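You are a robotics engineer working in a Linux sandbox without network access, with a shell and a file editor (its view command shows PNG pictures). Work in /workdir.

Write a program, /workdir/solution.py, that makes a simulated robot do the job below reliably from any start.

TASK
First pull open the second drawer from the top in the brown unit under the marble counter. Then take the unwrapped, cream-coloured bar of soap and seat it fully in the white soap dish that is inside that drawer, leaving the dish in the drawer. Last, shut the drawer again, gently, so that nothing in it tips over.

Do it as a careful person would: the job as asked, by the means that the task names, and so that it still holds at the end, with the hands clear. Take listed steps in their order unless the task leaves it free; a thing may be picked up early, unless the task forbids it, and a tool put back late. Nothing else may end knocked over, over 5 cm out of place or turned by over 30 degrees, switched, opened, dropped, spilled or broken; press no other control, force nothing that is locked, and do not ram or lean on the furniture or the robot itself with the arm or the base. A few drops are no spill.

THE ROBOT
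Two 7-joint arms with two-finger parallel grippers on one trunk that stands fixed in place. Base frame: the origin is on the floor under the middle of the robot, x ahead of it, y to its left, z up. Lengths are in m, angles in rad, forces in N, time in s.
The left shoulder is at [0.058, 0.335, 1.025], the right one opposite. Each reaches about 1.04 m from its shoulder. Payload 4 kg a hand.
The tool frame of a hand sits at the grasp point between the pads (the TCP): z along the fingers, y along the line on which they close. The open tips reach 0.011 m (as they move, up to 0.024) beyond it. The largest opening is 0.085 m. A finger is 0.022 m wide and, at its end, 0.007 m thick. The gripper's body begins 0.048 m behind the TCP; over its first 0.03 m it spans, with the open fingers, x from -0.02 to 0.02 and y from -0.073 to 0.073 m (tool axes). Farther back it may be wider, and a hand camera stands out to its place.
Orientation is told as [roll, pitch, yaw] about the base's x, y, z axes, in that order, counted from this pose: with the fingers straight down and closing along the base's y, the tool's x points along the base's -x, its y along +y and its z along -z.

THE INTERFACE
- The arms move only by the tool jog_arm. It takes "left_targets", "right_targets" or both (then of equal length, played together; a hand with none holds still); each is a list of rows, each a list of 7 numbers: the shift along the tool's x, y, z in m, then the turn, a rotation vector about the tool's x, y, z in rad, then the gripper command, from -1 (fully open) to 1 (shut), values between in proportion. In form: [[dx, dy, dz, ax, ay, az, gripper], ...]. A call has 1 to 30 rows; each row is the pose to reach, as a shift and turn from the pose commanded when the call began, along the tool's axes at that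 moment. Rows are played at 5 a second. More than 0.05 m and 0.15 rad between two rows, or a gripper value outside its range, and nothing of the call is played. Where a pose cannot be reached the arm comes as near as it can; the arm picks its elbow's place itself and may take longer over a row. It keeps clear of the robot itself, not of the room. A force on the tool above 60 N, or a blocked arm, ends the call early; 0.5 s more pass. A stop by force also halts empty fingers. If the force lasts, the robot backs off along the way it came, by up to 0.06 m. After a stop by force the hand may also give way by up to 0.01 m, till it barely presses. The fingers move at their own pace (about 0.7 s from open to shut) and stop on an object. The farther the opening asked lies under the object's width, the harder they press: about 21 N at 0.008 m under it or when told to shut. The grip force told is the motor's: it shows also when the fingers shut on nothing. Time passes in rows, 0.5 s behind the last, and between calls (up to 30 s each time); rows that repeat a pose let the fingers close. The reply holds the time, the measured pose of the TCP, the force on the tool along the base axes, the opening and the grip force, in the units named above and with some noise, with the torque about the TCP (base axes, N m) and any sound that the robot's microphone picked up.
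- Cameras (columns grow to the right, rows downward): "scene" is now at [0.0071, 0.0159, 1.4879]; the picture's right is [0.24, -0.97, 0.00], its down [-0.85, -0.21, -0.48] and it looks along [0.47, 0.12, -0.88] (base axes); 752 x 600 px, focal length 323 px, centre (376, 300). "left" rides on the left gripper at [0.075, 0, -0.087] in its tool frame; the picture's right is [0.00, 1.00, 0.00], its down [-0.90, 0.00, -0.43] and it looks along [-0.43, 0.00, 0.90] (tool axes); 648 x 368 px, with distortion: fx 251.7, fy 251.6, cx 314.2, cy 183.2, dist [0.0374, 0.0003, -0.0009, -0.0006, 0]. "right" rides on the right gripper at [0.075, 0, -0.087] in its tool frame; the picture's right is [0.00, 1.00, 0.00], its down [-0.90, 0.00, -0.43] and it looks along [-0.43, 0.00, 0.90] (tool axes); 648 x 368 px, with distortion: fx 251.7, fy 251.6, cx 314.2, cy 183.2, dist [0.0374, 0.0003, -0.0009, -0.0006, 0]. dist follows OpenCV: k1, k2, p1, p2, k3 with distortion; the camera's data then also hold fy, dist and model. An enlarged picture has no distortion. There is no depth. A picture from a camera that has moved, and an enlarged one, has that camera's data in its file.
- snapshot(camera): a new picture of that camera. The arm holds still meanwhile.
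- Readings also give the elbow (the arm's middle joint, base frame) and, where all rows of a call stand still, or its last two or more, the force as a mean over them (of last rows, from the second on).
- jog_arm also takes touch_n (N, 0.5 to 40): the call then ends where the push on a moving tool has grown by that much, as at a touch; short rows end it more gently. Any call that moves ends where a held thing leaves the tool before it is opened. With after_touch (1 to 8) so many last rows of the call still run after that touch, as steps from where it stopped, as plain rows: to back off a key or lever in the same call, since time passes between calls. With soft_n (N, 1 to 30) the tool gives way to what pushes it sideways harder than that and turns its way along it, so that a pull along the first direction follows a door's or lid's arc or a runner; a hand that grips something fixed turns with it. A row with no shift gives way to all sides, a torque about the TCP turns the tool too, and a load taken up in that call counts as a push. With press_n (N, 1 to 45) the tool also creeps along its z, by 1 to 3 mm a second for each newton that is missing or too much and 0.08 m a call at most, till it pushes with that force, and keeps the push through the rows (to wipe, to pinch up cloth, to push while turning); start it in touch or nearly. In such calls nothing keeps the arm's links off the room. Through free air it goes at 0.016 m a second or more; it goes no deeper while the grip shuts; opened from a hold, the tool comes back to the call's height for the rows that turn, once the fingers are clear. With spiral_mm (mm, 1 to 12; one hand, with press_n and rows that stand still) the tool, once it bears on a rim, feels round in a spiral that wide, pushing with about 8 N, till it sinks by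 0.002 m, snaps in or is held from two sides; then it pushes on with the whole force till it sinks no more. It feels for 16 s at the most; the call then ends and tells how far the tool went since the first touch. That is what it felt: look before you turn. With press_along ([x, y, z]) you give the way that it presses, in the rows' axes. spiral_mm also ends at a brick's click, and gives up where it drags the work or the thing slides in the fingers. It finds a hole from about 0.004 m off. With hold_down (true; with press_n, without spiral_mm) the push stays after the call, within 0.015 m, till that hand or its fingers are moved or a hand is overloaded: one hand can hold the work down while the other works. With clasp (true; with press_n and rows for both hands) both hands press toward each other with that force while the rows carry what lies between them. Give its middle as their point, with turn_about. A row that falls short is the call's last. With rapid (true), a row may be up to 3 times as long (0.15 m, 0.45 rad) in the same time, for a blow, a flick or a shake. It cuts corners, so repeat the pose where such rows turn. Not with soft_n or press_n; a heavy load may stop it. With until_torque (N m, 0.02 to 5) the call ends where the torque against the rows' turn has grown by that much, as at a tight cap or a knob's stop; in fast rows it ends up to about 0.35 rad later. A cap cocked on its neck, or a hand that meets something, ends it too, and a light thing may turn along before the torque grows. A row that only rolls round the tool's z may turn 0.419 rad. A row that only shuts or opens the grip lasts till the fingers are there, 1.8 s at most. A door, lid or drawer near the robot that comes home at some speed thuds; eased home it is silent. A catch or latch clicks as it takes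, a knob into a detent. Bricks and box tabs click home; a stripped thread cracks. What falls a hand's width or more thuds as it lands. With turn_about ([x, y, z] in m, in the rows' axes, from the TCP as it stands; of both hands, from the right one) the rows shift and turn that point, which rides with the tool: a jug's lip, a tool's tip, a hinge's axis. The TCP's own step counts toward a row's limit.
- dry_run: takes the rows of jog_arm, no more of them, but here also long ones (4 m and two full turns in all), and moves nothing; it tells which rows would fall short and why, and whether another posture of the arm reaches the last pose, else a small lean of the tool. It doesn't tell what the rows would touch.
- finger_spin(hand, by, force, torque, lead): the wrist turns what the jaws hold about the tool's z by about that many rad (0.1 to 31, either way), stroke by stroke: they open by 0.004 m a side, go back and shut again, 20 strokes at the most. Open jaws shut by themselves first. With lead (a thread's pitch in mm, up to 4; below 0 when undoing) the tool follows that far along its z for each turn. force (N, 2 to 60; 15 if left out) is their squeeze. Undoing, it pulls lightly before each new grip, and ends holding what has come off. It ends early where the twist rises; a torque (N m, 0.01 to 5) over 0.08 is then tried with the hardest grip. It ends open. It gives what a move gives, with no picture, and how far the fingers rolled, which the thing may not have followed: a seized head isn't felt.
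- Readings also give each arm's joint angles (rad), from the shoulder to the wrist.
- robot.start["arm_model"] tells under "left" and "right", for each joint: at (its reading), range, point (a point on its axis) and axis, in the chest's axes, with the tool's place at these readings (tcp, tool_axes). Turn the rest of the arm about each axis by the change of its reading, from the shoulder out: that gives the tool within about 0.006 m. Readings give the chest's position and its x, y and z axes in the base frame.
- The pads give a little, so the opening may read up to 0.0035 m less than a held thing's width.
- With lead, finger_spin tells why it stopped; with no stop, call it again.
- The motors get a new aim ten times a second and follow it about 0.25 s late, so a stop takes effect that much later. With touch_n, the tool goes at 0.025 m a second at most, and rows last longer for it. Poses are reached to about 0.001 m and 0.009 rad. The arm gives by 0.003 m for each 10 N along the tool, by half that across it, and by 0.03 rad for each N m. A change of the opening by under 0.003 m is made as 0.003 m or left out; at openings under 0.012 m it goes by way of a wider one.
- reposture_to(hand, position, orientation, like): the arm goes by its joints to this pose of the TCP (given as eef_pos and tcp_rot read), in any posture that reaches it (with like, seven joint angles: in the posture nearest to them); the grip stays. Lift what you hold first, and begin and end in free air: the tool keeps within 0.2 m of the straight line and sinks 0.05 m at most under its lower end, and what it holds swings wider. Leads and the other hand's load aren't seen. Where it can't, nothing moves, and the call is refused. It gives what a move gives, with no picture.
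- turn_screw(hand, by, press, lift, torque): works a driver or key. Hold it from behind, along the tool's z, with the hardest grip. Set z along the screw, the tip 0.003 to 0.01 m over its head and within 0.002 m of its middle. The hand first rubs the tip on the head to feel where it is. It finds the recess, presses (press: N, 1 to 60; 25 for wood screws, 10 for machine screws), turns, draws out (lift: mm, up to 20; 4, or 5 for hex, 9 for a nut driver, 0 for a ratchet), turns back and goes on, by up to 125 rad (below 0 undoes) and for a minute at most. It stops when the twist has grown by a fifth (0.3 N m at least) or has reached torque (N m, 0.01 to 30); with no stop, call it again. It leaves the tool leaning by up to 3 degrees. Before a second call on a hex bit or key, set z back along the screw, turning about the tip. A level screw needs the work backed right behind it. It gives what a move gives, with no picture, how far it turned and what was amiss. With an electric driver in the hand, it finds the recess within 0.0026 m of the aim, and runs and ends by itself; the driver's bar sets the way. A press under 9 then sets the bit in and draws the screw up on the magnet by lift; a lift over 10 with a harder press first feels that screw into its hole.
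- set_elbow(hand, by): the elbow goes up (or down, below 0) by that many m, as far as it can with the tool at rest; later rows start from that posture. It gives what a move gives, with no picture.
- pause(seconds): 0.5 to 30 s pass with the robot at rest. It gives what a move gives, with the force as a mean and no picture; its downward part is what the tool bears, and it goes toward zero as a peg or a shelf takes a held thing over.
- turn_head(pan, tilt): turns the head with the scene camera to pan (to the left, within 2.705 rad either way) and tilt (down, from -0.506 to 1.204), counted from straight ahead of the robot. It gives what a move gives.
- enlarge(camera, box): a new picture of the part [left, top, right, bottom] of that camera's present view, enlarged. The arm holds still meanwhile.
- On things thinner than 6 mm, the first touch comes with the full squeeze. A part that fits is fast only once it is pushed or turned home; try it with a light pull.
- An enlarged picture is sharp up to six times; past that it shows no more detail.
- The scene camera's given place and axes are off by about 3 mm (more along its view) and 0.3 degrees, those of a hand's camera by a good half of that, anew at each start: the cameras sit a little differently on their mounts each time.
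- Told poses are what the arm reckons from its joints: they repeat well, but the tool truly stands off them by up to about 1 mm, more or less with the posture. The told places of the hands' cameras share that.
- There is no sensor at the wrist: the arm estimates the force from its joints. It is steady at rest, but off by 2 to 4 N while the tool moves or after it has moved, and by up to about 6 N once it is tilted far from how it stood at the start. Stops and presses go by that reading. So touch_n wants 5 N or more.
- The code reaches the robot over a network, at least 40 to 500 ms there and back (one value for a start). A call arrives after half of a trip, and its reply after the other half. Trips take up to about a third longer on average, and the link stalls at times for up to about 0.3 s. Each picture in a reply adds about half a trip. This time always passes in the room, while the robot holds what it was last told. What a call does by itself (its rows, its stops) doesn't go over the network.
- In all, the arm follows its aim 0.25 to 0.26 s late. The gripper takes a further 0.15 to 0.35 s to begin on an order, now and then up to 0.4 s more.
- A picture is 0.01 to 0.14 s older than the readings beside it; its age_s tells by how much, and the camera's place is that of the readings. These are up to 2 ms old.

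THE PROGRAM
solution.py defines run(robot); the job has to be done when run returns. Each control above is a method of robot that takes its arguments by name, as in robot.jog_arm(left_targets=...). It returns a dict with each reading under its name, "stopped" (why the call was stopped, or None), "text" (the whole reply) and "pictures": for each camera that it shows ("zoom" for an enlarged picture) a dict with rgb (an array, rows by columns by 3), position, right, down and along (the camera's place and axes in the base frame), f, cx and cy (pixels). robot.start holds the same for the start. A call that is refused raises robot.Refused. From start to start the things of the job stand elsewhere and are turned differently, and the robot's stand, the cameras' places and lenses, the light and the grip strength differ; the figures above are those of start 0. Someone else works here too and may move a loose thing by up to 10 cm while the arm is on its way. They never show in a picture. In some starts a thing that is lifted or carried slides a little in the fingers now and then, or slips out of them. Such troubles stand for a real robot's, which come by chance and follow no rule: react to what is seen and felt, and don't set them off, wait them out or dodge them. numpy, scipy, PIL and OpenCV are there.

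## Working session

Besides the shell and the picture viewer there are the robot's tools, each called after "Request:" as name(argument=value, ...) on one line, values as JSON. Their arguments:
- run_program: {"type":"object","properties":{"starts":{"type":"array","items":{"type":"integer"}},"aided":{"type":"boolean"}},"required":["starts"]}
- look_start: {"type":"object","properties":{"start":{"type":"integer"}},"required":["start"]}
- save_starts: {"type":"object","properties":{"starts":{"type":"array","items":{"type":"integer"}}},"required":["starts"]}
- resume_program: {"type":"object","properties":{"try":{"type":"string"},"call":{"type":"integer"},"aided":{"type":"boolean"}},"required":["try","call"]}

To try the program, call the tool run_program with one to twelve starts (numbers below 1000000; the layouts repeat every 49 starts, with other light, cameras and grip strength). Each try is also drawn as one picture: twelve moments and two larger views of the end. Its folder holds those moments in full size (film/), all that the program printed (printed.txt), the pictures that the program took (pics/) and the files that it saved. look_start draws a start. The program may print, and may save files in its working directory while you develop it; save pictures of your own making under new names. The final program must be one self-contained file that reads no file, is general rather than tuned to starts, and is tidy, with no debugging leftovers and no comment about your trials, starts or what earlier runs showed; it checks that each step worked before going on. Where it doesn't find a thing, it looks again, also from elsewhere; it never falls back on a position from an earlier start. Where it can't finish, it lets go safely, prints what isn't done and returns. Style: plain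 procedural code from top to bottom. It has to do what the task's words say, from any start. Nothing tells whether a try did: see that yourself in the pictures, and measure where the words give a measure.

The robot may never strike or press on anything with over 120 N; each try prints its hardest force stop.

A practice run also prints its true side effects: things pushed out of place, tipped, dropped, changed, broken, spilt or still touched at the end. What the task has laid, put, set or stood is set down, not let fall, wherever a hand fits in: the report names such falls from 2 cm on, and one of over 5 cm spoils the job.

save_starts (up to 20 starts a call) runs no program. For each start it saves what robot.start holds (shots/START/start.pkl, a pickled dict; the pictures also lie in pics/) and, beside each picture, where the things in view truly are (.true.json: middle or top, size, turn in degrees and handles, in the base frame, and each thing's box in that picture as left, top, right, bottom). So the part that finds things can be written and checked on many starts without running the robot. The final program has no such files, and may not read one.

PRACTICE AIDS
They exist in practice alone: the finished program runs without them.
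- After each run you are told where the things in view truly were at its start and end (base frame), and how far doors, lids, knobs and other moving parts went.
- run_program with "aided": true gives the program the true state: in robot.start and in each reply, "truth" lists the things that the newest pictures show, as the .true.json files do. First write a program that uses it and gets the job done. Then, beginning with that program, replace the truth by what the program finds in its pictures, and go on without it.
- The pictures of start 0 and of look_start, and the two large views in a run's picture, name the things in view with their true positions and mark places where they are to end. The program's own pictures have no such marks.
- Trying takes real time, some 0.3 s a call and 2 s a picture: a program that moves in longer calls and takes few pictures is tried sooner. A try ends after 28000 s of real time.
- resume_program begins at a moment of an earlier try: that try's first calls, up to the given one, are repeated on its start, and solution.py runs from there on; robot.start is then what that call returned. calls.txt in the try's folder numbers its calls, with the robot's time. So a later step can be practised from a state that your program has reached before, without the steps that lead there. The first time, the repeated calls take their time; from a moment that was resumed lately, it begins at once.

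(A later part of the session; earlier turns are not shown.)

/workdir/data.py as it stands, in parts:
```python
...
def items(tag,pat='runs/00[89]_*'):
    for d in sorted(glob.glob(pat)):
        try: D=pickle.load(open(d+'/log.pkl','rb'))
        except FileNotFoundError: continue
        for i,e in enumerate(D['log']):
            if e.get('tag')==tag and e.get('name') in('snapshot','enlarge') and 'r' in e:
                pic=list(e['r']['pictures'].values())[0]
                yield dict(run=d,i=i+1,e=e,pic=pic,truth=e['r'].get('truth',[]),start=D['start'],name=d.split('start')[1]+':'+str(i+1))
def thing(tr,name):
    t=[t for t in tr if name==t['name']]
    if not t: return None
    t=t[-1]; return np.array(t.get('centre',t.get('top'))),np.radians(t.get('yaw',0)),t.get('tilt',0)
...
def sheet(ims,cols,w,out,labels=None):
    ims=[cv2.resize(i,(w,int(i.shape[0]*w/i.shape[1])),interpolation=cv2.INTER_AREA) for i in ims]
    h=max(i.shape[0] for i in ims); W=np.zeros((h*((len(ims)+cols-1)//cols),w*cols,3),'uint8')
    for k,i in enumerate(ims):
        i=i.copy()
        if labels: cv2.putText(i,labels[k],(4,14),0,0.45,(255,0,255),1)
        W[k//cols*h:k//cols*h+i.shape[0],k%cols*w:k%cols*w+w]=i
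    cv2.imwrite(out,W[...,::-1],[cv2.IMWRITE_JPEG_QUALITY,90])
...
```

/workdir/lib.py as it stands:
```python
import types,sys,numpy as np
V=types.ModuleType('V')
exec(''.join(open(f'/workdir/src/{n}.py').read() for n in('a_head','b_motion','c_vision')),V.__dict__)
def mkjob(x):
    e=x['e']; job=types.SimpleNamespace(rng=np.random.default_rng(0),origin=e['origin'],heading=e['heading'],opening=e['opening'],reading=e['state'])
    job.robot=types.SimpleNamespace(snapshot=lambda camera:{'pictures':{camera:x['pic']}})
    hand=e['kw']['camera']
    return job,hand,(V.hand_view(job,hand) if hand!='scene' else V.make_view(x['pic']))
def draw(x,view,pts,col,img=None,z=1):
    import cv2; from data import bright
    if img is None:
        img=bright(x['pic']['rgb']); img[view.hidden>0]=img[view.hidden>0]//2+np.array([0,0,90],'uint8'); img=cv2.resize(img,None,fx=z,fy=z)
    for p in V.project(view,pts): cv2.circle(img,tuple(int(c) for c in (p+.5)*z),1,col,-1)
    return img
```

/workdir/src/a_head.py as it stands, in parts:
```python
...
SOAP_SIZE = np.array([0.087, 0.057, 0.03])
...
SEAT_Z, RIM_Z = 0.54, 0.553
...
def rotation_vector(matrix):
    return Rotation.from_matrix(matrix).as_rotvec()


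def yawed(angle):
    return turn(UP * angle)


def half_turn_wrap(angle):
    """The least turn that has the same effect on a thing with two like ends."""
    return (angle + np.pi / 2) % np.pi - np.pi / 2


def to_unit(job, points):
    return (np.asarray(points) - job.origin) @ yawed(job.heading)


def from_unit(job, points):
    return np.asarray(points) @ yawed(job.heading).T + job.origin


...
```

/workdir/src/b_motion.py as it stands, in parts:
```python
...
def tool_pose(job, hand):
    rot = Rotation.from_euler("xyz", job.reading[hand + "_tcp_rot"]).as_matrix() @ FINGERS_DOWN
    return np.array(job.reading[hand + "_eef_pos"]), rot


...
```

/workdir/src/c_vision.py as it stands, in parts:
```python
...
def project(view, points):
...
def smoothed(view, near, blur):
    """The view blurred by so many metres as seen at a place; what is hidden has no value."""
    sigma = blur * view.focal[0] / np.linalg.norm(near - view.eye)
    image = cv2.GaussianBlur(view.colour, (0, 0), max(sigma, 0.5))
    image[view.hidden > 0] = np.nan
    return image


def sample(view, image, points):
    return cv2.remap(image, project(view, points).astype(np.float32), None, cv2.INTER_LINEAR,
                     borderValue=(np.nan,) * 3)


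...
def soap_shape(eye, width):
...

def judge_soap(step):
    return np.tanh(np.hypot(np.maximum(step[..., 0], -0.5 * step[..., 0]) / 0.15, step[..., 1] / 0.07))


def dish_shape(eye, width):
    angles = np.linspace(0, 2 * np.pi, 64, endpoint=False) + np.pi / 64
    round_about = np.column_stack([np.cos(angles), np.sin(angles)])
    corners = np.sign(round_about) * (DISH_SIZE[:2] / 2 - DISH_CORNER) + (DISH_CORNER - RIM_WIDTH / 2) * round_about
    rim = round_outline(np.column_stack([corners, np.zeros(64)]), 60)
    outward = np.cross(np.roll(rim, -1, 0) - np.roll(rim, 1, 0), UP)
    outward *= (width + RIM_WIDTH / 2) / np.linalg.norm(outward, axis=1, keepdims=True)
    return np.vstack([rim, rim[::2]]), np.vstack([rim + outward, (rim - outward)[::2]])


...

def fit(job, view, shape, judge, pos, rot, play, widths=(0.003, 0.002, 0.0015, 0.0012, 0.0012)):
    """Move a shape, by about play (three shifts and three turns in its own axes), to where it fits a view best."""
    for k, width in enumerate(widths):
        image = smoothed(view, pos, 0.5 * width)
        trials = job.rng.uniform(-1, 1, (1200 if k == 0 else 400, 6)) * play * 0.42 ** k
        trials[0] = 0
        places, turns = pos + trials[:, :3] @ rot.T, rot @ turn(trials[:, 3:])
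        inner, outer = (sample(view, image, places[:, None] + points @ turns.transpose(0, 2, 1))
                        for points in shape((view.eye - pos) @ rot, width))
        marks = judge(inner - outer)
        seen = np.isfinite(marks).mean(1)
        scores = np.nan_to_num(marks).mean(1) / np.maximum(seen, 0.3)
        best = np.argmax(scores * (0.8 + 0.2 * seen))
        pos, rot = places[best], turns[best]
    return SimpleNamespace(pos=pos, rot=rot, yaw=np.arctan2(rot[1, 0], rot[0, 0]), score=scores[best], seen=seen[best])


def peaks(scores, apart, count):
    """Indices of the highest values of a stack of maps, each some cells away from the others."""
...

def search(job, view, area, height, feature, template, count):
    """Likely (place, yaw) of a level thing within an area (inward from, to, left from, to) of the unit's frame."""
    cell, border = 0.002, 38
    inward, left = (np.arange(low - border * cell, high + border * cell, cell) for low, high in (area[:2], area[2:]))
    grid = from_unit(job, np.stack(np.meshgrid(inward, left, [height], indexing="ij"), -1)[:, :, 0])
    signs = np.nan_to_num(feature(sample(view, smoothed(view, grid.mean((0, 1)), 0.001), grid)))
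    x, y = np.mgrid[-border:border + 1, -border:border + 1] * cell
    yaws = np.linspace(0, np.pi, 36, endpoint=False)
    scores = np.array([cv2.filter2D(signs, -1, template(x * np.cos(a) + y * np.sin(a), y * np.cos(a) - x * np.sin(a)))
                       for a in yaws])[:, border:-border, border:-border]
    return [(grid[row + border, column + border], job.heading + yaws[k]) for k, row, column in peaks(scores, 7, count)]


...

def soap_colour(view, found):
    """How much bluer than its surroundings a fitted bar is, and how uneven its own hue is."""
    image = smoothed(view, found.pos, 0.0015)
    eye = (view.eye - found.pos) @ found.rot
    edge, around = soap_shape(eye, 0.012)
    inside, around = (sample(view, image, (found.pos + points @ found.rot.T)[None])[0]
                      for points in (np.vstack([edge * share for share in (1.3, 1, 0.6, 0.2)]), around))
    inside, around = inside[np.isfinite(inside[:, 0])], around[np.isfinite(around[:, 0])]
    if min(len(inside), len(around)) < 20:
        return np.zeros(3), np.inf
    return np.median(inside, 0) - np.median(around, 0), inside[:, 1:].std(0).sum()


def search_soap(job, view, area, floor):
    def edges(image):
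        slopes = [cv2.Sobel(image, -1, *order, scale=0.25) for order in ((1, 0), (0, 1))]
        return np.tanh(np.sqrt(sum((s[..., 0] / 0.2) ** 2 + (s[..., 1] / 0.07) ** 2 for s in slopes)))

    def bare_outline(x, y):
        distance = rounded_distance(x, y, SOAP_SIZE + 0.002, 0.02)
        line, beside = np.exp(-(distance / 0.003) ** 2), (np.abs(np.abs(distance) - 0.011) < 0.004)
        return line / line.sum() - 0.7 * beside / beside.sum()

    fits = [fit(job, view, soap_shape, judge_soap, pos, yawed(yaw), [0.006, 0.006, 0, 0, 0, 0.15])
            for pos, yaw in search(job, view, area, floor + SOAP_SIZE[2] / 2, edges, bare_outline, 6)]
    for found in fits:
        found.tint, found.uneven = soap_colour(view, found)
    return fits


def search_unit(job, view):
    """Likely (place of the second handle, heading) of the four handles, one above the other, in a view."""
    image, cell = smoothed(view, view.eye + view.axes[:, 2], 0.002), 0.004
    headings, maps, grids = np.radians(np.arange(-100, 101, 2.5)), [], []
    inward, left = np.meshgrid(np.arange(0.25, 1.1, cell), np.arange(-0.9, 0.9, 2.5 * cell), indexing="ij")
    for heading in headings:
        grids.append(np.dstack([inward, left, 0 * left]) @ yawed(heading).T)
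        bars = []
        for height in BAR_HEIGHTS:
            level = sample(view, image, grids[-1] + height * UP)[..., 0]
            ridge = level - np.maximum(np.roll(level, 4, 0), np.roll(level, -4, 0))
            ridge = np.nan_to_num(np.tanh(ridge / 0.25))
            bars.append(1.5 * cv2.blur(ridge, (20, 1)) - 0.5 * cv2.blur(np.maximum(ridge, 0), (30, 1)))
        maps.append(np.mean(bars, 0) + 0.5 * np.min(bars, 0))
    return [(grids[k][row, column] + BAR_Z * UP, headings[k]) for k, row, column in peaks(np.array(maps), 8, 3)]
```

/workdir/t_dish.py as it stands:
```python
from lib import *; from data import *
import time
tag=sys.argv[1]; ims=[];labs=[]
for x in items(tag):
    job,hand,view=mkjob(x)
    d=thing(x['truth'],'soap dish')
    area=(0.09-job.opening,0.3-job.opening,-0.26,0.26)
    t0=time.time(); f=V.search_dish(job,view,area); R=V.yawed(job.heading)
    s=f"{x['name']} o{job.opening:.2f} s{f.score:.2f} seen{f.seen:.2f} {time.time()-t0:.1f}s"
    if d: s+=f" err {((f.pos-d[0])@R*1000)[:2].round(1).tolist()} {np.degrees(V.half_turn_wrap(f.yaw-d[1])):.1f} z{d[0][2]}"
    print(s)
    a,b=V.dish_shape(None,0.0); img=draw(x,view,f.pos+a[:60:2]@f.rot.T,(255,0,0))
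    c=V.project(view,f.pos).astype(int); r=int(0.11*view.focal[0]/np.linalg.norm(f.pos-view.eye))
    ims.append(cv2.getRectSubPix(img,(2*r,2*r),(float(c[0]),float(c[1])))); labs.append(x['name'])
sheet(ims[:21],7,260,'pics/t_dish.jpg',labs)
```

View /workdir/pics/t_d2.jpg

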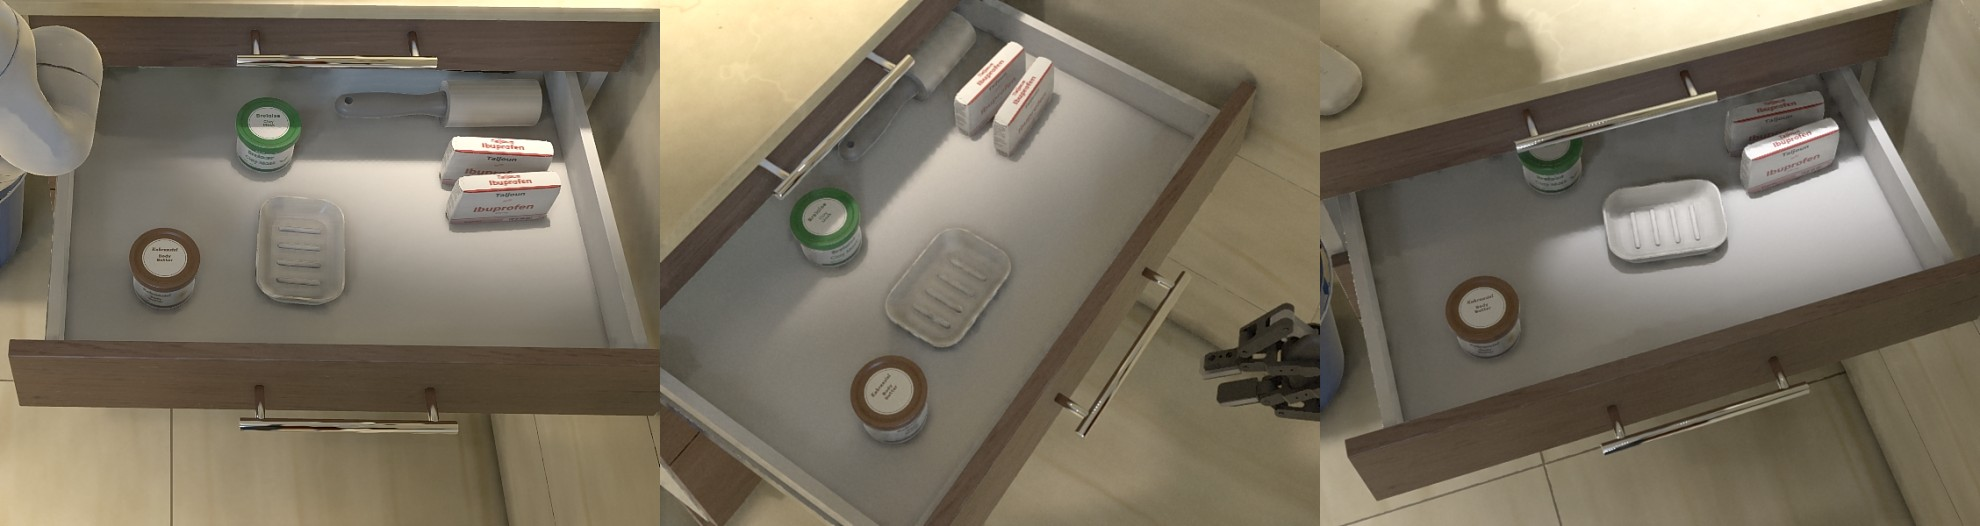

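```bash
cd /workdir && python3 - <<'EOF'
s=open('src/c_vision.py').read()
a=s.index('def search(job'); b=s.index('def soap_colour')
s=s[:a]+'''def search(job, view, shape, judge, area, height, count):
    """Fit a level shape wherever it may lie in an area (inward from, to, left from, to) of the unit's frame."""
    cell, border = 0.003, 28
    inward, left = (np.arange(low - border * cell, high + border * cell, cell) for low, high in (area[:2], area[2:]))
    grid = from_unit(job, np.stack(np.meshgrid(inward, left, [height], indexing="ij"), -1)[:, :, 0])
    middle = grid.mean((0, 1))
    image = sample(view, smoothed(view, middle, 0.0015), grid)
    sight = (view.eye - middle) @ yawed(job.heading)
    rows, columns = len(inward) - 2 * border, len(left) - 2 * border
    yaws = np.linspace(0, np.pi, 30, endpoint=False)
    scores = np.zeros((len(yaws), rows, columns), np.float32)
    for score, yaw in zip(scores, yaws):
        pairs = np.array(shape(sight @ yawed(yaw), cell))[:, ::2] @ yawed(yaw).T
        cells = np.round((pairs[..., :2] - pairs[..., 2:] * sight[:2] / sight[2]) / cell).astype(int)
        for (a, b), (c, d) in zip(*np.clip(cells + border, 0, 2 * border)):
            score += np.fmax(judge(image[a:a + rows, b:b + columns] - image[c:c + rows, d:d + columns]), 0)
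    return [fit(job, view, shape, judge, grid[row + border, column + border], yawed(job.heading + yaws[k]),
                [0.006, 0.006, 0, 0, 0, 0.12]) for k, row, column in peaks(scores, 5, count)]


def search_dish(job, view, area):
    return max(search(job, view, dish_shape, judge_dish, area, RIM_Z, 6), key=lambda found: found.score * found.seen ** 0.5)


'''+s[b:]
a=s.index('def search_soap'); b=s.index('def search_unit')
s=s[:a]+'''def search_soap(job, view, area, floor):
    fits = search(job, view, soap_shape, judge_soap, area, floor + SOAP_SIZE[2] / 2, 10)
    for found in fits:
        found.tint, found.uneven = soap_colour(view, found)
    return fits


'''+s[b:]
s=s.replace("widths=(0.003, 0.002, 0.0015, 0.0012, 0.0012)","widths=(0.0025, 0.002, 0.0015, 0.0015)")
open('src/c_vision.py','w').write(s)
EOF
python3 t_dish.py drawer; echo; python3 t_dish.py seated; cp pics/t_dish.jpg pics/t_dish_seated.jpg; echo; python3 t_dish.py load
```

```text
0:18 o0.35 s0.79 seen1.00 0.2s err [4.2, 0.5] -0.4 z0.542
17:30 o0.35 s0.53 seen1.00 0.2s err [2.1, -1.2] -0.1 z0.542
17:52 o0.35 s0.59 seen1.00 0.2s err [2.2, -0.9] 0.3 z0.54
17:61 o0.35 s0.63 seen1.00 0.2s err [2.0, -0.6] 0.7 z0.542
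2:18 o0.35 s0.73 seen1.00 0.2s err [6.0, -3.6] 0.3 z0.542
2:30 o0.35 s0.74 seen1.00 0.2s err [6.0, -3.6] 0.9 z0.542
2:42 o0.35 s0.74 seen1.00 0.2s err [6.0, -3.5] 0.1 z0.542
2:62 o0.35 s0.74 seen1.00 0.2s err [6.0, -3.5] 0.1 z0.542
22:18 o0.35 s0.81 seen1.00 0.2s err [3.0, -4.3] 0.4 z0.542
22:37 o0.35 s0.82 seen1.00 0.2s err [3.0, -4.2] 0.1 z0.542
24:28 o0.32 s0.62 seen1.00 0.2s err [-0.2, 1.4] 0.6 z0.54
25:29 o0.35 s0.71 seen1.00 0.2s err [1.7, 3.1] 0.1 z0.542
26:18 o0.35 s0.72 seen1.00 0.2s err [0.7, 1.4] -0.3 z0.542
26:33 o0.35 s0.69 seen1.00 0.2s err [0.7, 1.4] -0.2 z0.54
26:53 o0.35 s0.72 seen1.00 0.2s err [0.7, 1.5] -0.5 z0.54
26:64 o0.35 s0.72 seen1.00 0.2s err [0.7, 1.3] -0.2 z0.542
3:18 o0.35 s0.74 seen1.00 0.2s err [0.7, -6.0] -1.2 z0.542
30:17 o0.31 s0.75 seen1.00 0.2s err [2.4, -6.4] -0.3 z0.542
35:18 o0.35 s0.82 seen1.00 0.2s err [0.4, -11.7] 1.1 z0.542
4:28 o0.28 s0.52 seen1.00 0.2s err [-5.8, 2.1] 0.3 z0.54
6:30 o0.34 s0.65 seen1.00 0.2s err [-0.7, 2.2] 0.4 z0.54
8:18 o0.35 s0.66 seen1.00 0.2s err [4.4, 1.2] -0.3 z0.542

0:36 o0.35 s0.64 seen1.00 0.3s err [0.1, -1.4] -0.5 z0.542
17:79 o0.35 s0.89 seen1.00 0.2s err [0.1, -0.0] 0.3 z0.542
2:83 o0.35 s0.90 seen1.00 0.2s err [-0.5, 0.5] 0.4 z0.542
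22:55 o0.35 s0.74 seen1.00 0.2s err [0.9, 1.0] -0.7 z0.542
25:50 o0.35 s0.75 seen1.00 0.2s err [-0.3, -1.4] -0.0 z0.542
26:82 o0.35 s0.85 seen1.00 0.2s err [3.5, -1.0] -0.6 z0.542
3:36 o0.35 s0.69 seen1.00 0.2s err [-0.2, 3.8] -0.2 z0.542
30:35 o0.31 s0.77 seen1.00 0.2s err [0.1, -1.8] -0.8 z0.542
35:36 o0.35 s0.88 seen1.00 0.2s err [0.8, 0.1] -0.2 z0.542
8:36 o0.35 s0.67 seen1.00 0.2s err [3.2, 2.4] -0.2 z0.542

0:30 o0.35 s0.35 seen0.93 0.2s err [2.2, -2.1] -2.9 z0.542
17:45 o0.35 s0.26 seen0.46 0.2s err [103.7, 44.0] 65.4 z0.542
17:73 o0.35 s0.24 seen1.00 0.2s err [104.7, 12.9] -87.0 z0.542
2:55 o0.35 s0.23 seen1.00 0.2s err [116.1, 155.0] -67.1 z0.542
2:77 o0.35 s0.26 seen0.78 0.2s err [-35.6, 4.7] -5.3 z0.542
22:30 o0.35 s0.21 seen0.41 0.2s err [66.8, 78.3] -31.7 z0.542
22:49 o0.35 s0.50 seen0.96 0.2s err [-0.5, 1.7] -3.0 z0.542
25:44 o0.35 s0.44 seen1.00 0.2s err [-1.6, -2.6] -0.5 z0.542
26:46 o0.35 s0.29 seen0.13 0.2s err [98.7, 86.4] 78.4 z0.542
26:76 o0.35 s0.51 seen0.93 0.2s err [3.9, -1.4] -1.8 z0.542
3:30 o0.35 s0.42 seen0.93 0.2s err [-0.1, 4.7] -1.7 z0.542
30:29 o0.31 s0.37 seen0.99 0.2s err [34.8, -87.1] 0.4 z0.542
35:30 o0.35 s0.54 seen0.96 0.2s err [0.3, 0.8] 0.7 z0.542
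8:30 o0.35 s0.35 seen1.00 0.2s err [55.0, -123.9] -88.9 z0.542
```

View /workdir/pics/t_dish_seated.jpg

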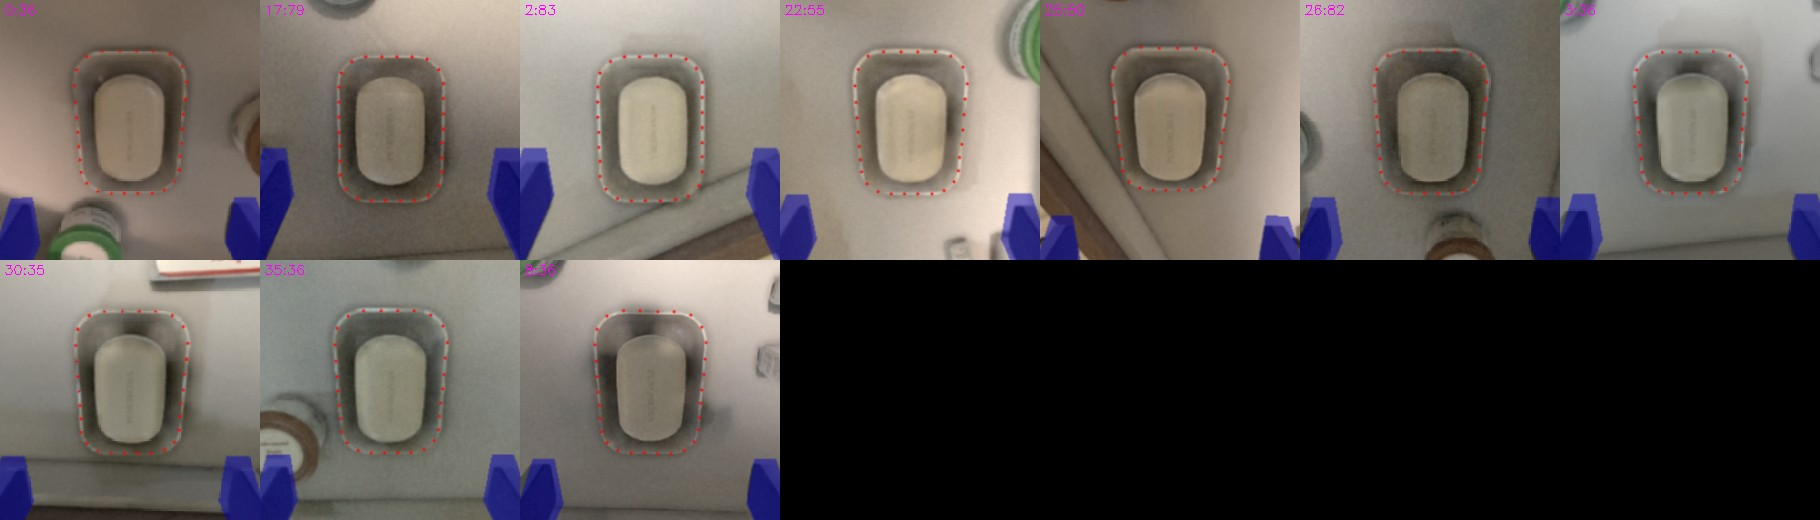

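```bash
cd /workdir && cat > t_soap.py <<'EOF'
from lib import *; from data import *
import time
tag=sys.argv[1]; ims=[];labs=[]
for x in items(tag):
    job,hand,view=mkjob(x)
    d=thing(x['truth'],'bar of soap'); R=V.yawed(job.heading)
    area=(0.02,0.42,-0.26,0.55)
    if tag=='soap': u=V.to_unit(job,V.tool_pose(job,hand)[0]+0.1*V.tool_pose(job,hand)[1][:,2]); area=(u[0]-.12,u[0]+.12,u[1]-.12,u[1]+.12)
    t0=time.time(); fs=V.search_soap(job,view,area,V.COUNTER_Z)
    fs.sort(key=lambda f:-f.score)
    good=[f for f in fs if d and np.linalg.norm((f.pos-d[0])[:2])<0.015]; bad=[f for f in fs if not d or np.linalg.norm((f.pos-d[0])[:2])>0.04]
    desc=lambda f:f"s{f.score:.2f} v{f.seen:.1f} t{np.round(f.tint.astype(float),2).tolist()} u{f.uneven:.3f}"
    s=f"{x['name']} {time.time()-t0:.1f}s "
    if good: f=good[0]; s+=f"err {((f.pos-d[0])@R*1000)[:2].round(1).tolist()} {np.degrees(V.half_turn_wrap(f.yaw-d[1])):.1f} {desc(f)}"
    else: s+=f'MISS {d}'
    if bad: s+=f" || {V.to_unit(job,bad[0].pos)[:2].round(2).tolist()} {desc(bad[0])}"
    print(s)
    f=good[0] if good else fs[0]
    a,b=V.soap_shape((view.eye-f.pos)@f.rot,0.0); img=draw(x,view,f.pos+a[::3]@f.rot.T,(255,0,0),z=2)
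    c=V.project(view,f.pos)*2; r=int(2*0.08*view.focal[0]/np.linalg.norm(f.pos-view.eye))
    ims.append(cv2.getRectSubPix(img,(2*r,2*r),(float(c[0]),float(c[1])))); labs.append(x['name'])
sheet(ims[:21],7,260,f'pics/t_soap_{tag}.jpg',labs)
EOF
python3 t_soap.py counter; python3 t_soap.py soap
```

```text
0:19 0.5s err [3.5, -0.4] -1.4 s0.84 v1.0 t[0.19, 0.18, -0.05] u0.061 || [0.39, 0.06] s0.91 v1.0 t[-0.71, 0.12, -0.04] u0.133
17:31 0.5s err [-1.6, -0.2] -0.4 s0.93 v1.0 t[0.11, 0.16, -0.03] u0.055 || [0.28, -0.23] s0.73 v1.0 t[-0.14, 0.72, -0.45] u0.110
17:53 0.5s err [-0.6, 0.6] -0.6 s0.92 v1.0 t[0.11, 0.17, -0.04] u0.047 || [0.28, -0.23] s0.73 v1.0 t[-0.13, 0.72, -0.44] u0.110
17:62 0.5s err [-0.6, 1.1] -1.6 s0.95 v1.0 t[0.2, 0.18, -0.04] u0.041 || [0.29, -0.07] s0.88 v1.0 t[-1.67, 0.12, 0.09] u0.527
2:19 0.5s err [10.4, -4.2] 4.0 s0.86 v1.0 t[0.24, 0.17, -0.03] u0.042 || [0.32, 0.12] s0.91 v1.0 t[-0.41, 0.31, -0.08] u0.170
2:31 0.5s err [9.1, -1.8] 1.9 s0.92 v1.0 t[-0.23, 0.15, -0.05] u0.050 || [0.39, -0.25] s0.75 v1.0 t[-0.23, 0.31, -0.27] u0.451
2:43 0.5s err [7.5, -2.4] 0.6 s0.89 v1.0 t[-0.23, 0.15, -0.04] u0.048 || [0.26, -0.07] s0.84 v1.0 t[-1.29, 0.19, -0.05] u0.153
2:63 0.5s err [6.9, -1.1] -0.1 s0.90 v1.0 t[0.03, 0.16, -0.04] u0.052 || [0.26, -0.02] s0.91 v1.0 t[-1.36, 0.12, -0.03] u0.242
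22:19 0.4s err [5.5, -5.3] 0.0 s0.89 v1.0 t[0.23, 0.18, -0.04] u0.045 || [0.43, 0.13] s0.76 v1.0 t[-0.8, 0.23, -0.05] u0.149
22:38 0.5s err [3.3, -2.4] -0.6 s0.93 v1.0 t[0.17, 0.16, -0.04] u0.039 || [0.31, -0.25] s0.71 v1.0 t[-0.1, 0.72, -0.48] u0.084
24:29 0.5s err [-2.0, 1.7] -0.7 s0.88 v1.0 t[0.17, 0.17, -0.03] u0.052 || [0.28, -0.23] s0.72 v1.0 t[-0.12, 0.71, -0.48] u0.134
25:30 0.5s err [3.7, 2.2] 1.4 s0.86 v1.0 t[0.08, 0.15, -0.03] u0.031 || [0.02, 0.44] s0.84 v1.0 t[-0.99, -0.1, 0.04] u0.236
26:19 0.5s err [-3.8, 2.7] -4.3 s0.90 v1.0 t[0.29, 0.16, -0.04] u0.055 || [0.32, 0.0] s0.91 v1.0 t[-0.38, -0.21, 0.11] u0.218
26:34 0.5s err [-4.2, 2.9] -1.7 s0.93 v1.0 t[0.32, 0.16, -0.04] u0.038 || [0.43, 0.1] s0.86 v1.0 t[-1.6, 0.22, -0.06] u0.177
26:54 0.5s err [-2.6, 1.6] -2.9 s0.92 v1.0 t[0.14, 0.16, -0.04] u0.042 || [0.21, -0.16] s0.86 v1.0 t[-1.42, 0.03, -0.01] u0.245
26:65 0.5s err [-2.3, 1.0] -5.2 s0.89 v1.0 t[0.0, 0.17, -0.04] u0.052 || [0.23, 0.08] s0.88 v1.0 t[-1.88, 0.22, -0.05] u0.191
3:19 0.5s err [0.8, -5.9] -0.7 s0.90 v1.0 t[0.17, 0.16, -0.04] u0.037 || [0.29, -0.24] s0.79 v1.0 t[-0.13, 0.8, -0.53] u0.095
30:18 0.5s err [1.1, -2.0] -1.7 s0.95 v1.0 t[0.2, 0.16, -0.03] u0.060 || [0.31, -0.04] s0.76 v1.0 t[-0.23, 0.53, -0.38] u0.154
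35:19 0.5s err [2.9, -9.7] 2.3 s0.97 v1.0 t[0.32, 0.18, -0.04] u0.065 || [0.29, -0.25] s0.75 v1.0 t[-0.11, 0.67, -0.46] u0.070
4:29 0.5s err [-2.9, 1.2] -1.5 s0.98 v1.0 t[0.26, 0.15, -0.03] u0.028 || [0.14, -0.26] s0.91 v1.0 t[-2.34, -0.08, 0.11] u0.137
6:31 0.5s err [-3.1, 1.9] -0.2 s0.84 v1.0 t[0.11, 0.16, -0.04] u0.060 || [0.29, -0.24] s0.69 v1.0 t[-0.15, 0.65, -0.45] u0.108
8:19 0.5s err [3.3, 1.1] -0.3 s0.90 v1.0 t[0.13, 0.14, -0.03] u0.045 || [0.3, -0.24] s0.73 v1.0 t[-0.13, 0.72, -0.48] u0.094
0:22 0.3s err [-0.3, -1.5] -0.4 s0.86 v1.0 t[0.18, 0.14, -0.05] u0.083 || [-0.02, 0.1] s0.85 v0.7 t[0.03, 0.3, -0.08] u0.117
17:37 0.3s err [1.5, -2.0] 0.2 s0.89 v1.0 t[0.11, 0.13, -0.02] u0.042 || [0.03, 0.2] s0.61 v0.9 t[-0.07, -0.17, 0.04] u0.035
17:56 0.3s err [0.2, -0.6] -0.6 s0.85 v1.0 t[0.31, 0.15, -0.02] u0.046 || [-0.02, 0.13] s0.77 v1.0 t[0.02, 0.29, -0.06] u0.087
17:65 0.3s err [-0.7, -0.5] 0.4 s0.82 v1.0 t[0.29, 0.14, -0.03] u0.050 || [-0.02, 0.07] s0.76 v0.8 t[0.04, 0.1, -0.04] u0.080
2:22 0.3s err [2.9, -3.6] 1.9 s0.84 v1.0 t[0.22, 0.16, -0.04] u0.027 || [0.31, -0.04] s0.69 v1.0 t[-0.27, 0.8, -0.52] u0.170
2:35 0.3s err [3.9, -0.7] 0.0 s0.66 v1.0 t[-0.04, 0.13, -0.03] u0.041 || [0.06, 0.04] s0.52 v1.0 t[0.02, -0.03, 0.01] u0.056
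2:47 0.3s err [2.3, -1.1] -0.8 s0.65 v1.0 t[0.17, 0.14, -0.03] u0.039 || [0.04, 0.05] s0.56 v1.0 t[-0.04, -0.12, 0.01] u0.021
2:69 0.3s err [-1.6, 0.9] 0.7 s0.90 v1.0 t[0.62, 0.13, -0.02] u0.046 || [-0.03, 0.15] s0.62 v0.6 t[0.02, 0.2, -0.06] u0.076
22:22 0.3s err [0.1, -2.8] 0.5 s0.88 v1.0 t[0.22, 0.15, -0.05] u0.027 || [0.12, -0.02] s0.62 v1.0 t[-0.06, 0.02, 0.0] u0.051
22:41 0.3s err [1.9, 0.8] -0.1 s0.92 v1.0 t[0.24, 0.12, -0.03] u0.075 || [-0.03, 0.15] s0.76 v0.9 t[-0.24, 0.05, -0.01] u0.143
25:36 0.3s err [0.8, 0.5] 0.1 s0.81 v1.0 t[0.04, 0.15, -0.03] u0.029 || [0.03, 0.16] s0.41 v1.0 t[-0.24, -0.02, 0.01] u0.020
26:26 0.3s err [4.2, -0.6] -0.1 s0.87 v1.0 t[0.23, 0.15, -0.03] u0.025 || [0.29, -0.06] s0.68 v1.0 t[-0.26, 0.67, -0.49] u0.134
26:38 0.3s err [3.8, -0.1] -0.7 s0.89 v1.0 t[0.23, 0.15, -0.03] u0.026 || [0.29, -0.06] s0.67 v1.0 t[-0.26, 0.67, -0.49] u0.139
26:58 0.3s err [1.8, -0.3] -2.4 s0.90 v1.0 t[-0.12, 0.15, -0.04] u0.052 || [0.02, 0.06] s0.60 v1.0 t[0.16, -0.08, 0.04] u0.094
26:68 0.3s err [2.5, -0.7] -1.3 s0.90 v1.0 t[0.25, 0.16, -0.04] u0.054 || [0.04, 0.13] s0.50 v1.0 t[-0.08, -0.05, 0.01] u0.026
3:22 0.3s err [-2.4, 4.2] 0.4 s0.91 v1.0 t[-0.18, 0.11, -0.04] u0.065 || [0.29, 0.14] s0.41 v1.0 t[0.08, 0.02, -0.0] u0.066
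30:21 0.3s err [0.3, -0.9] 0.6 s0.97 v1.0 t[0.24, 0.13, -0.02] u0.082 || [-0.01, 0.2] s0.58 v1.0 t[-0.62, 0.11, -0.04] u0.146
35:22 0.3s err [-0.8, 1.4] -0.9 s0.97 v1.0 t[0.23, 0.12, -0.03] u0.091 || [-0.02, 0.28] s0.73 v1.0 t[0.16, 0.12, -0.04] u0.230
8:22 0.3s err [2.1, 3.3] -1.1 s0.95 v1.0 t[0.11, 0.1, -0.02] u0.059 || [0.3, 0.27] s0.42 v1.0 t[-0.12, 0.02, -0.0] u0.093
```

View /workdir/pics/t_soap_soap.jpg

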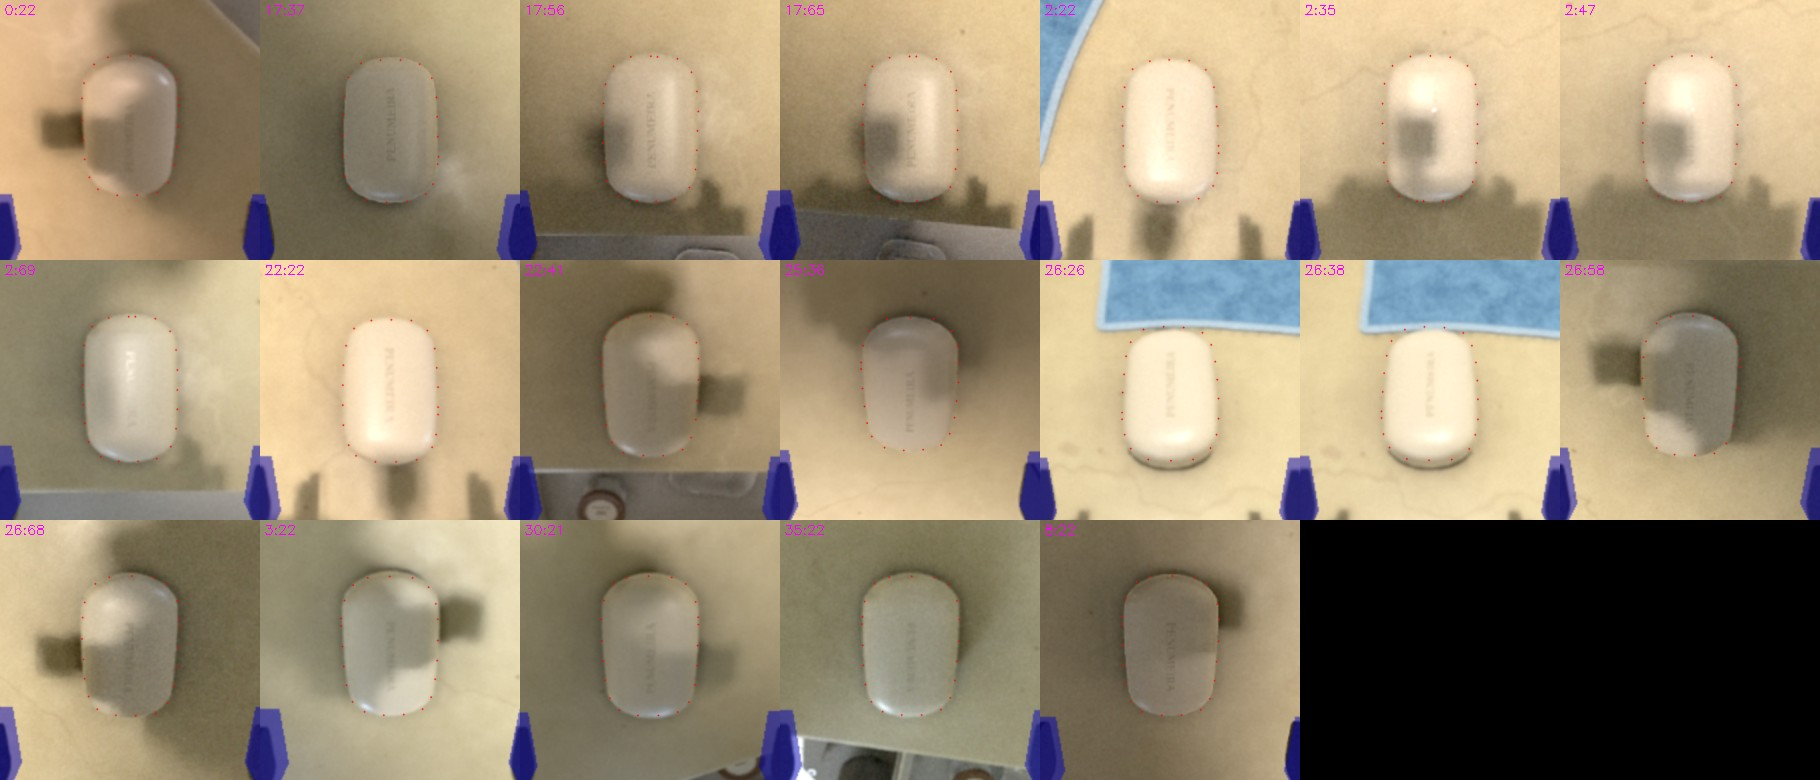

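```bash
cd /workdir && python3 - <<'EOF'
s=open('src/c_vision.py').read()
a=s.index('def judge_soap'); b=s.index('def dish_shape')
s=s[:a]+'''def judge_soap(step):
    """Soap differs from what lies behind it in brightness or in hue, but only mildly."""
    light, blue = step[..., 0], step[..., 1]
    return np.tanh(np.hypot(np.maximum(light, -0.5 * light) / 0.15, blue / 0.07)) / (1 + (light / 1.2) ** 2 + blue ** 2)


'''+s[b:]
open('src/c_vision.py','w').write(s)
EOF
cat > t_seat.py <<'EOF'
from lib import *; from data import *
ims=[];labs=[]
for x in items('seated'):
    job,hand,view=mkjob(x); d=thing(x['truth'],'bar of soap'); dd=thing(x['truth'],'soap dish'); R=V.yawed(d[1])
    u=V.to_unit(job,dd[0]); 
    fs=V.search_soap(job,view,(0.08-job.opening,-0.0,-0.26,0.26),V.SEAT_Z); fs.sort(key=lambda f:-f.score)
    good=[f for f in fs if np.linalg.norm((f.pos-d[0])[:2])<0.015]; bad=[f for f in fs if np.linalg.norm((f.pos-d[0])[:2])>0.04]
    desc=lambda f:f"s{f.score:.2f} v{f.seen:.1f} t{np.round(f.tint.astype(float),2).tolist()} u{f.uneven:.3f}"
    f=good[0]
    g=V.fit(job,view,V.soap_shape,V.judge_soap,f.pos,f.rot,[.004,.004,.01,0,0,.05])
    print(x['name'],((f.pos-d[0])@R*1000).round(1).tolist(),f'{np.degrees(V.half_turn_wrap(f.yaw-d[1])):.1f}',desc(f),'z',((g.pos-d[0])@R*1000).round(1).tolist(),'||',desc(bad[0]))
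for x in items('load'):
    job,hand,view=mkjob(x); d=thing(x['truth'],'bar of soap'); p,R=V.tool_pose(job,hand)
    tilt=np.arcsin(np.clip(R[2,0],-1,1))
    c=(d[0]-p)@R; Rs=V.yawed(np.arctan2(R[1,1],R[0,1])-np.pi/2)
    f=V.fit(job,view,V.soap_shape,V.judge_soap,p+0.014*R[:,2],Rs,[.012,.002,.008,0,0.15,0.02])
    print(x['name'],f'tilt{np.degrees(tilt):.0f} true',(c*1000).round(1).tolist(),d[2],'err',((f.pos-d[0])@Rs*1000).round(1).tolist(),np.degrees(V.rotation_vector(Rs.T@f.rot)).round(1).tolist(),f's{f.score:.2f} v{f.seen:.2f}')
    a,b=V.soap_shape((view.eye-d[0])@Rs,0.0); img=draw(x,view,d[0]+a[::2]@Rs.T,(0,255,0))
    a,b=V.soap_shape((view.eye-f.pos)@f.rot,0.0); img=draw(x,view,f.pos+a[::2]@f.rot.T,(255,0,0),img)
    ims.append(img[:,130:500]); labs.append(x['name'])
sheet(ims,5,380,'pics/t_load.jpg',labs)
EOF
python3 t_seat.py
```

```text
0:36 [2.2, 3.9, 0.0] 0.8 s0.84 v1.0 t[0.4, -0.07, 0.01] u0.043 z [-0.7, 3.7, -5.4] || s0.81 v1.0 t[0.07, -0.11, 0.06] u0.320
17:79 [0.7, -2.5, 0.0] 0.9 s0.83 v1.0 t[0.49, -0.02, -0.0] u0.044 z [-1.0, -3.1, 4.3] || s0.74 v0.8 t[0.2, -0.05, -0.07] u0.381
2:83 [-0.9, 1.9, 0.0] 0.5 s0.85 v1.0 t[0.45, -0.09, 0.03] u0.028 z [0.4, 1.9, -2.3] || s0.79 v1.0 t[0.04, -0.01, -0.05] u0.332
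22:55 [-1.2, -2.2, 0.0] -0.6 s0.88 v1.0 t[0.36, -0.08, 0.02] u0.036 z [-1.1, -2.2, 0.3] || s0.71 v1.0 t[0.36, 0.01, -0.04] u0.346
25:50 [-2.9, -2.6, 0.0] 0.7 s0.83 v1.0 t[0.38, -0.07, 0.01] u0.031 z [-7.8, -2.1, -6.3] || s0.56 v0.8 t[0.07, 0.02, 0.0] u0.073
26:82 [2.0, -5.3, 0.0] -1.0 s0.79 v1.0 t[0.45, -0.05, 0.0] u0.028 z [-0.3, -4.8, -3.5] || s0.78 v1.0 t[0.19, -0.05, 0.03] u0.297
3:36 [3.3, -4.6, 0.0] 2.3 s0.81 v1.0 t[0.42, -0.08, 0.02] u0.020 z [1.6, -4.8, 1.4] || s0.74 v0.9 t[-0.14, -0.04, 0.02] u0.250
30:35 [-0.0, 0.3, 0.0] -0.1 s0.84 v1.0 t[0.48, -0.02, -0.01] u0.024 z [-0.2, 0.3, -0.6] || s0.53 v1.0 t[0.02, -0.02, 0.0] u0.224
35:36 [-0.6, 1.1, 0.0] -0.5 s0.86 v1.0 t[0.37, -0.08, 0.03] u0.038 z [-0.3, 1.3, -1.5] || s0.78 v0.8 t[0.18, -0.07, 0.04] u0.198
8:36 [-1.8, -2.7, 0.0] 7.1 s0.77 v1.0 t[0.29, -0.07, 0.01] u0.024 z [-3.1, -3.2, 6.6] || s0.79 v1.0 t[0.01, -0.11, 0.05] u0.310
0:30 tilt0 true [0.3, -0.2, 16.0] 1 err [2.2, -1.2, -5.7] [-0.0, -3.4, -1.5] s0.87 v0.73
17:45 tilt35 true [0.4, 0.6, 14.8] 1 err [-5.2, 1.6, -11.5] [-0.0, -2.2, 0.7] s0.79 v0.77
17:73 tilt20 true [0.5, 0.6, 13.6] 1 err [1.4, 1.0, -2.1] [-0.0, 0.3, -0.7] s0.89 v0.55
2:55 tilt20 true [0.4, 0.1, 16.2] 1 err [2.7, -0.3, -6.4] [-0.0, -0.7, -0.5] s0.60 v0.73
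2:77 tilt20 true [-0.4, 0.5, 19.9] 5 err [2.7, -0.1, -1.7] [0.0, 0.6, 0.8] s0.90 v0.73
22:30 tilt35 true [-0.2, 0.3, 14.8] 1 err [-6.1, 0.2, -10.8] [0.0, -5.2, 0.3] s0.75 v0.72
22:49 tilt-0 true [0.5, -0.2, 14.9] 1 err [1.7, 0.4, -5.8] [0.0, -9.6, 0.5] s0.83 v0.73
25:44 tilt-10 true [0.4, -0.8, 15.1] 1 err [3.7, -1.3, -5.4] [-0.0, -5.5, -0.6] s0.88 v0.73
26:46 tilt50 true [0.5, -0.4, 14.7] 1 err [-4.1, 1.0, -7.5] [0.0, 0.0, -0.2] s0.85 v0.61
26:76 tilt0 true [-1.1, -0.1, 14.7] 1 err [1.7, -2.0, -4.6] [-0.0, -8.0, 0.5] s0.83 v0.72
3:30 tilt0 true [0.0, 0.0, 14.5] 1 err [6.5, -1.5, -5.3] [0.0, -5.1, 0.5] s0.83 v0.75
30:29 tilt-0 true [-0.1, -0.5, 13.9] 0 err [5.1, 2.3, 1.1] [-0.0, -0.0, 0.6] s0.78 v0.70
35:30 tilt0 true [-0.3, -0.1, 15.5] 2 err [2.1, -1.7, 2.3] [0.0, 3.9, 0.3] s0.85 v0.70
8:30 tilt0 true [-0.8, 0.6, 15.4] 1 err [1.5, -3.1, -3.4] [0.0, 0.3, -0.8] s0.85 v0.73
```

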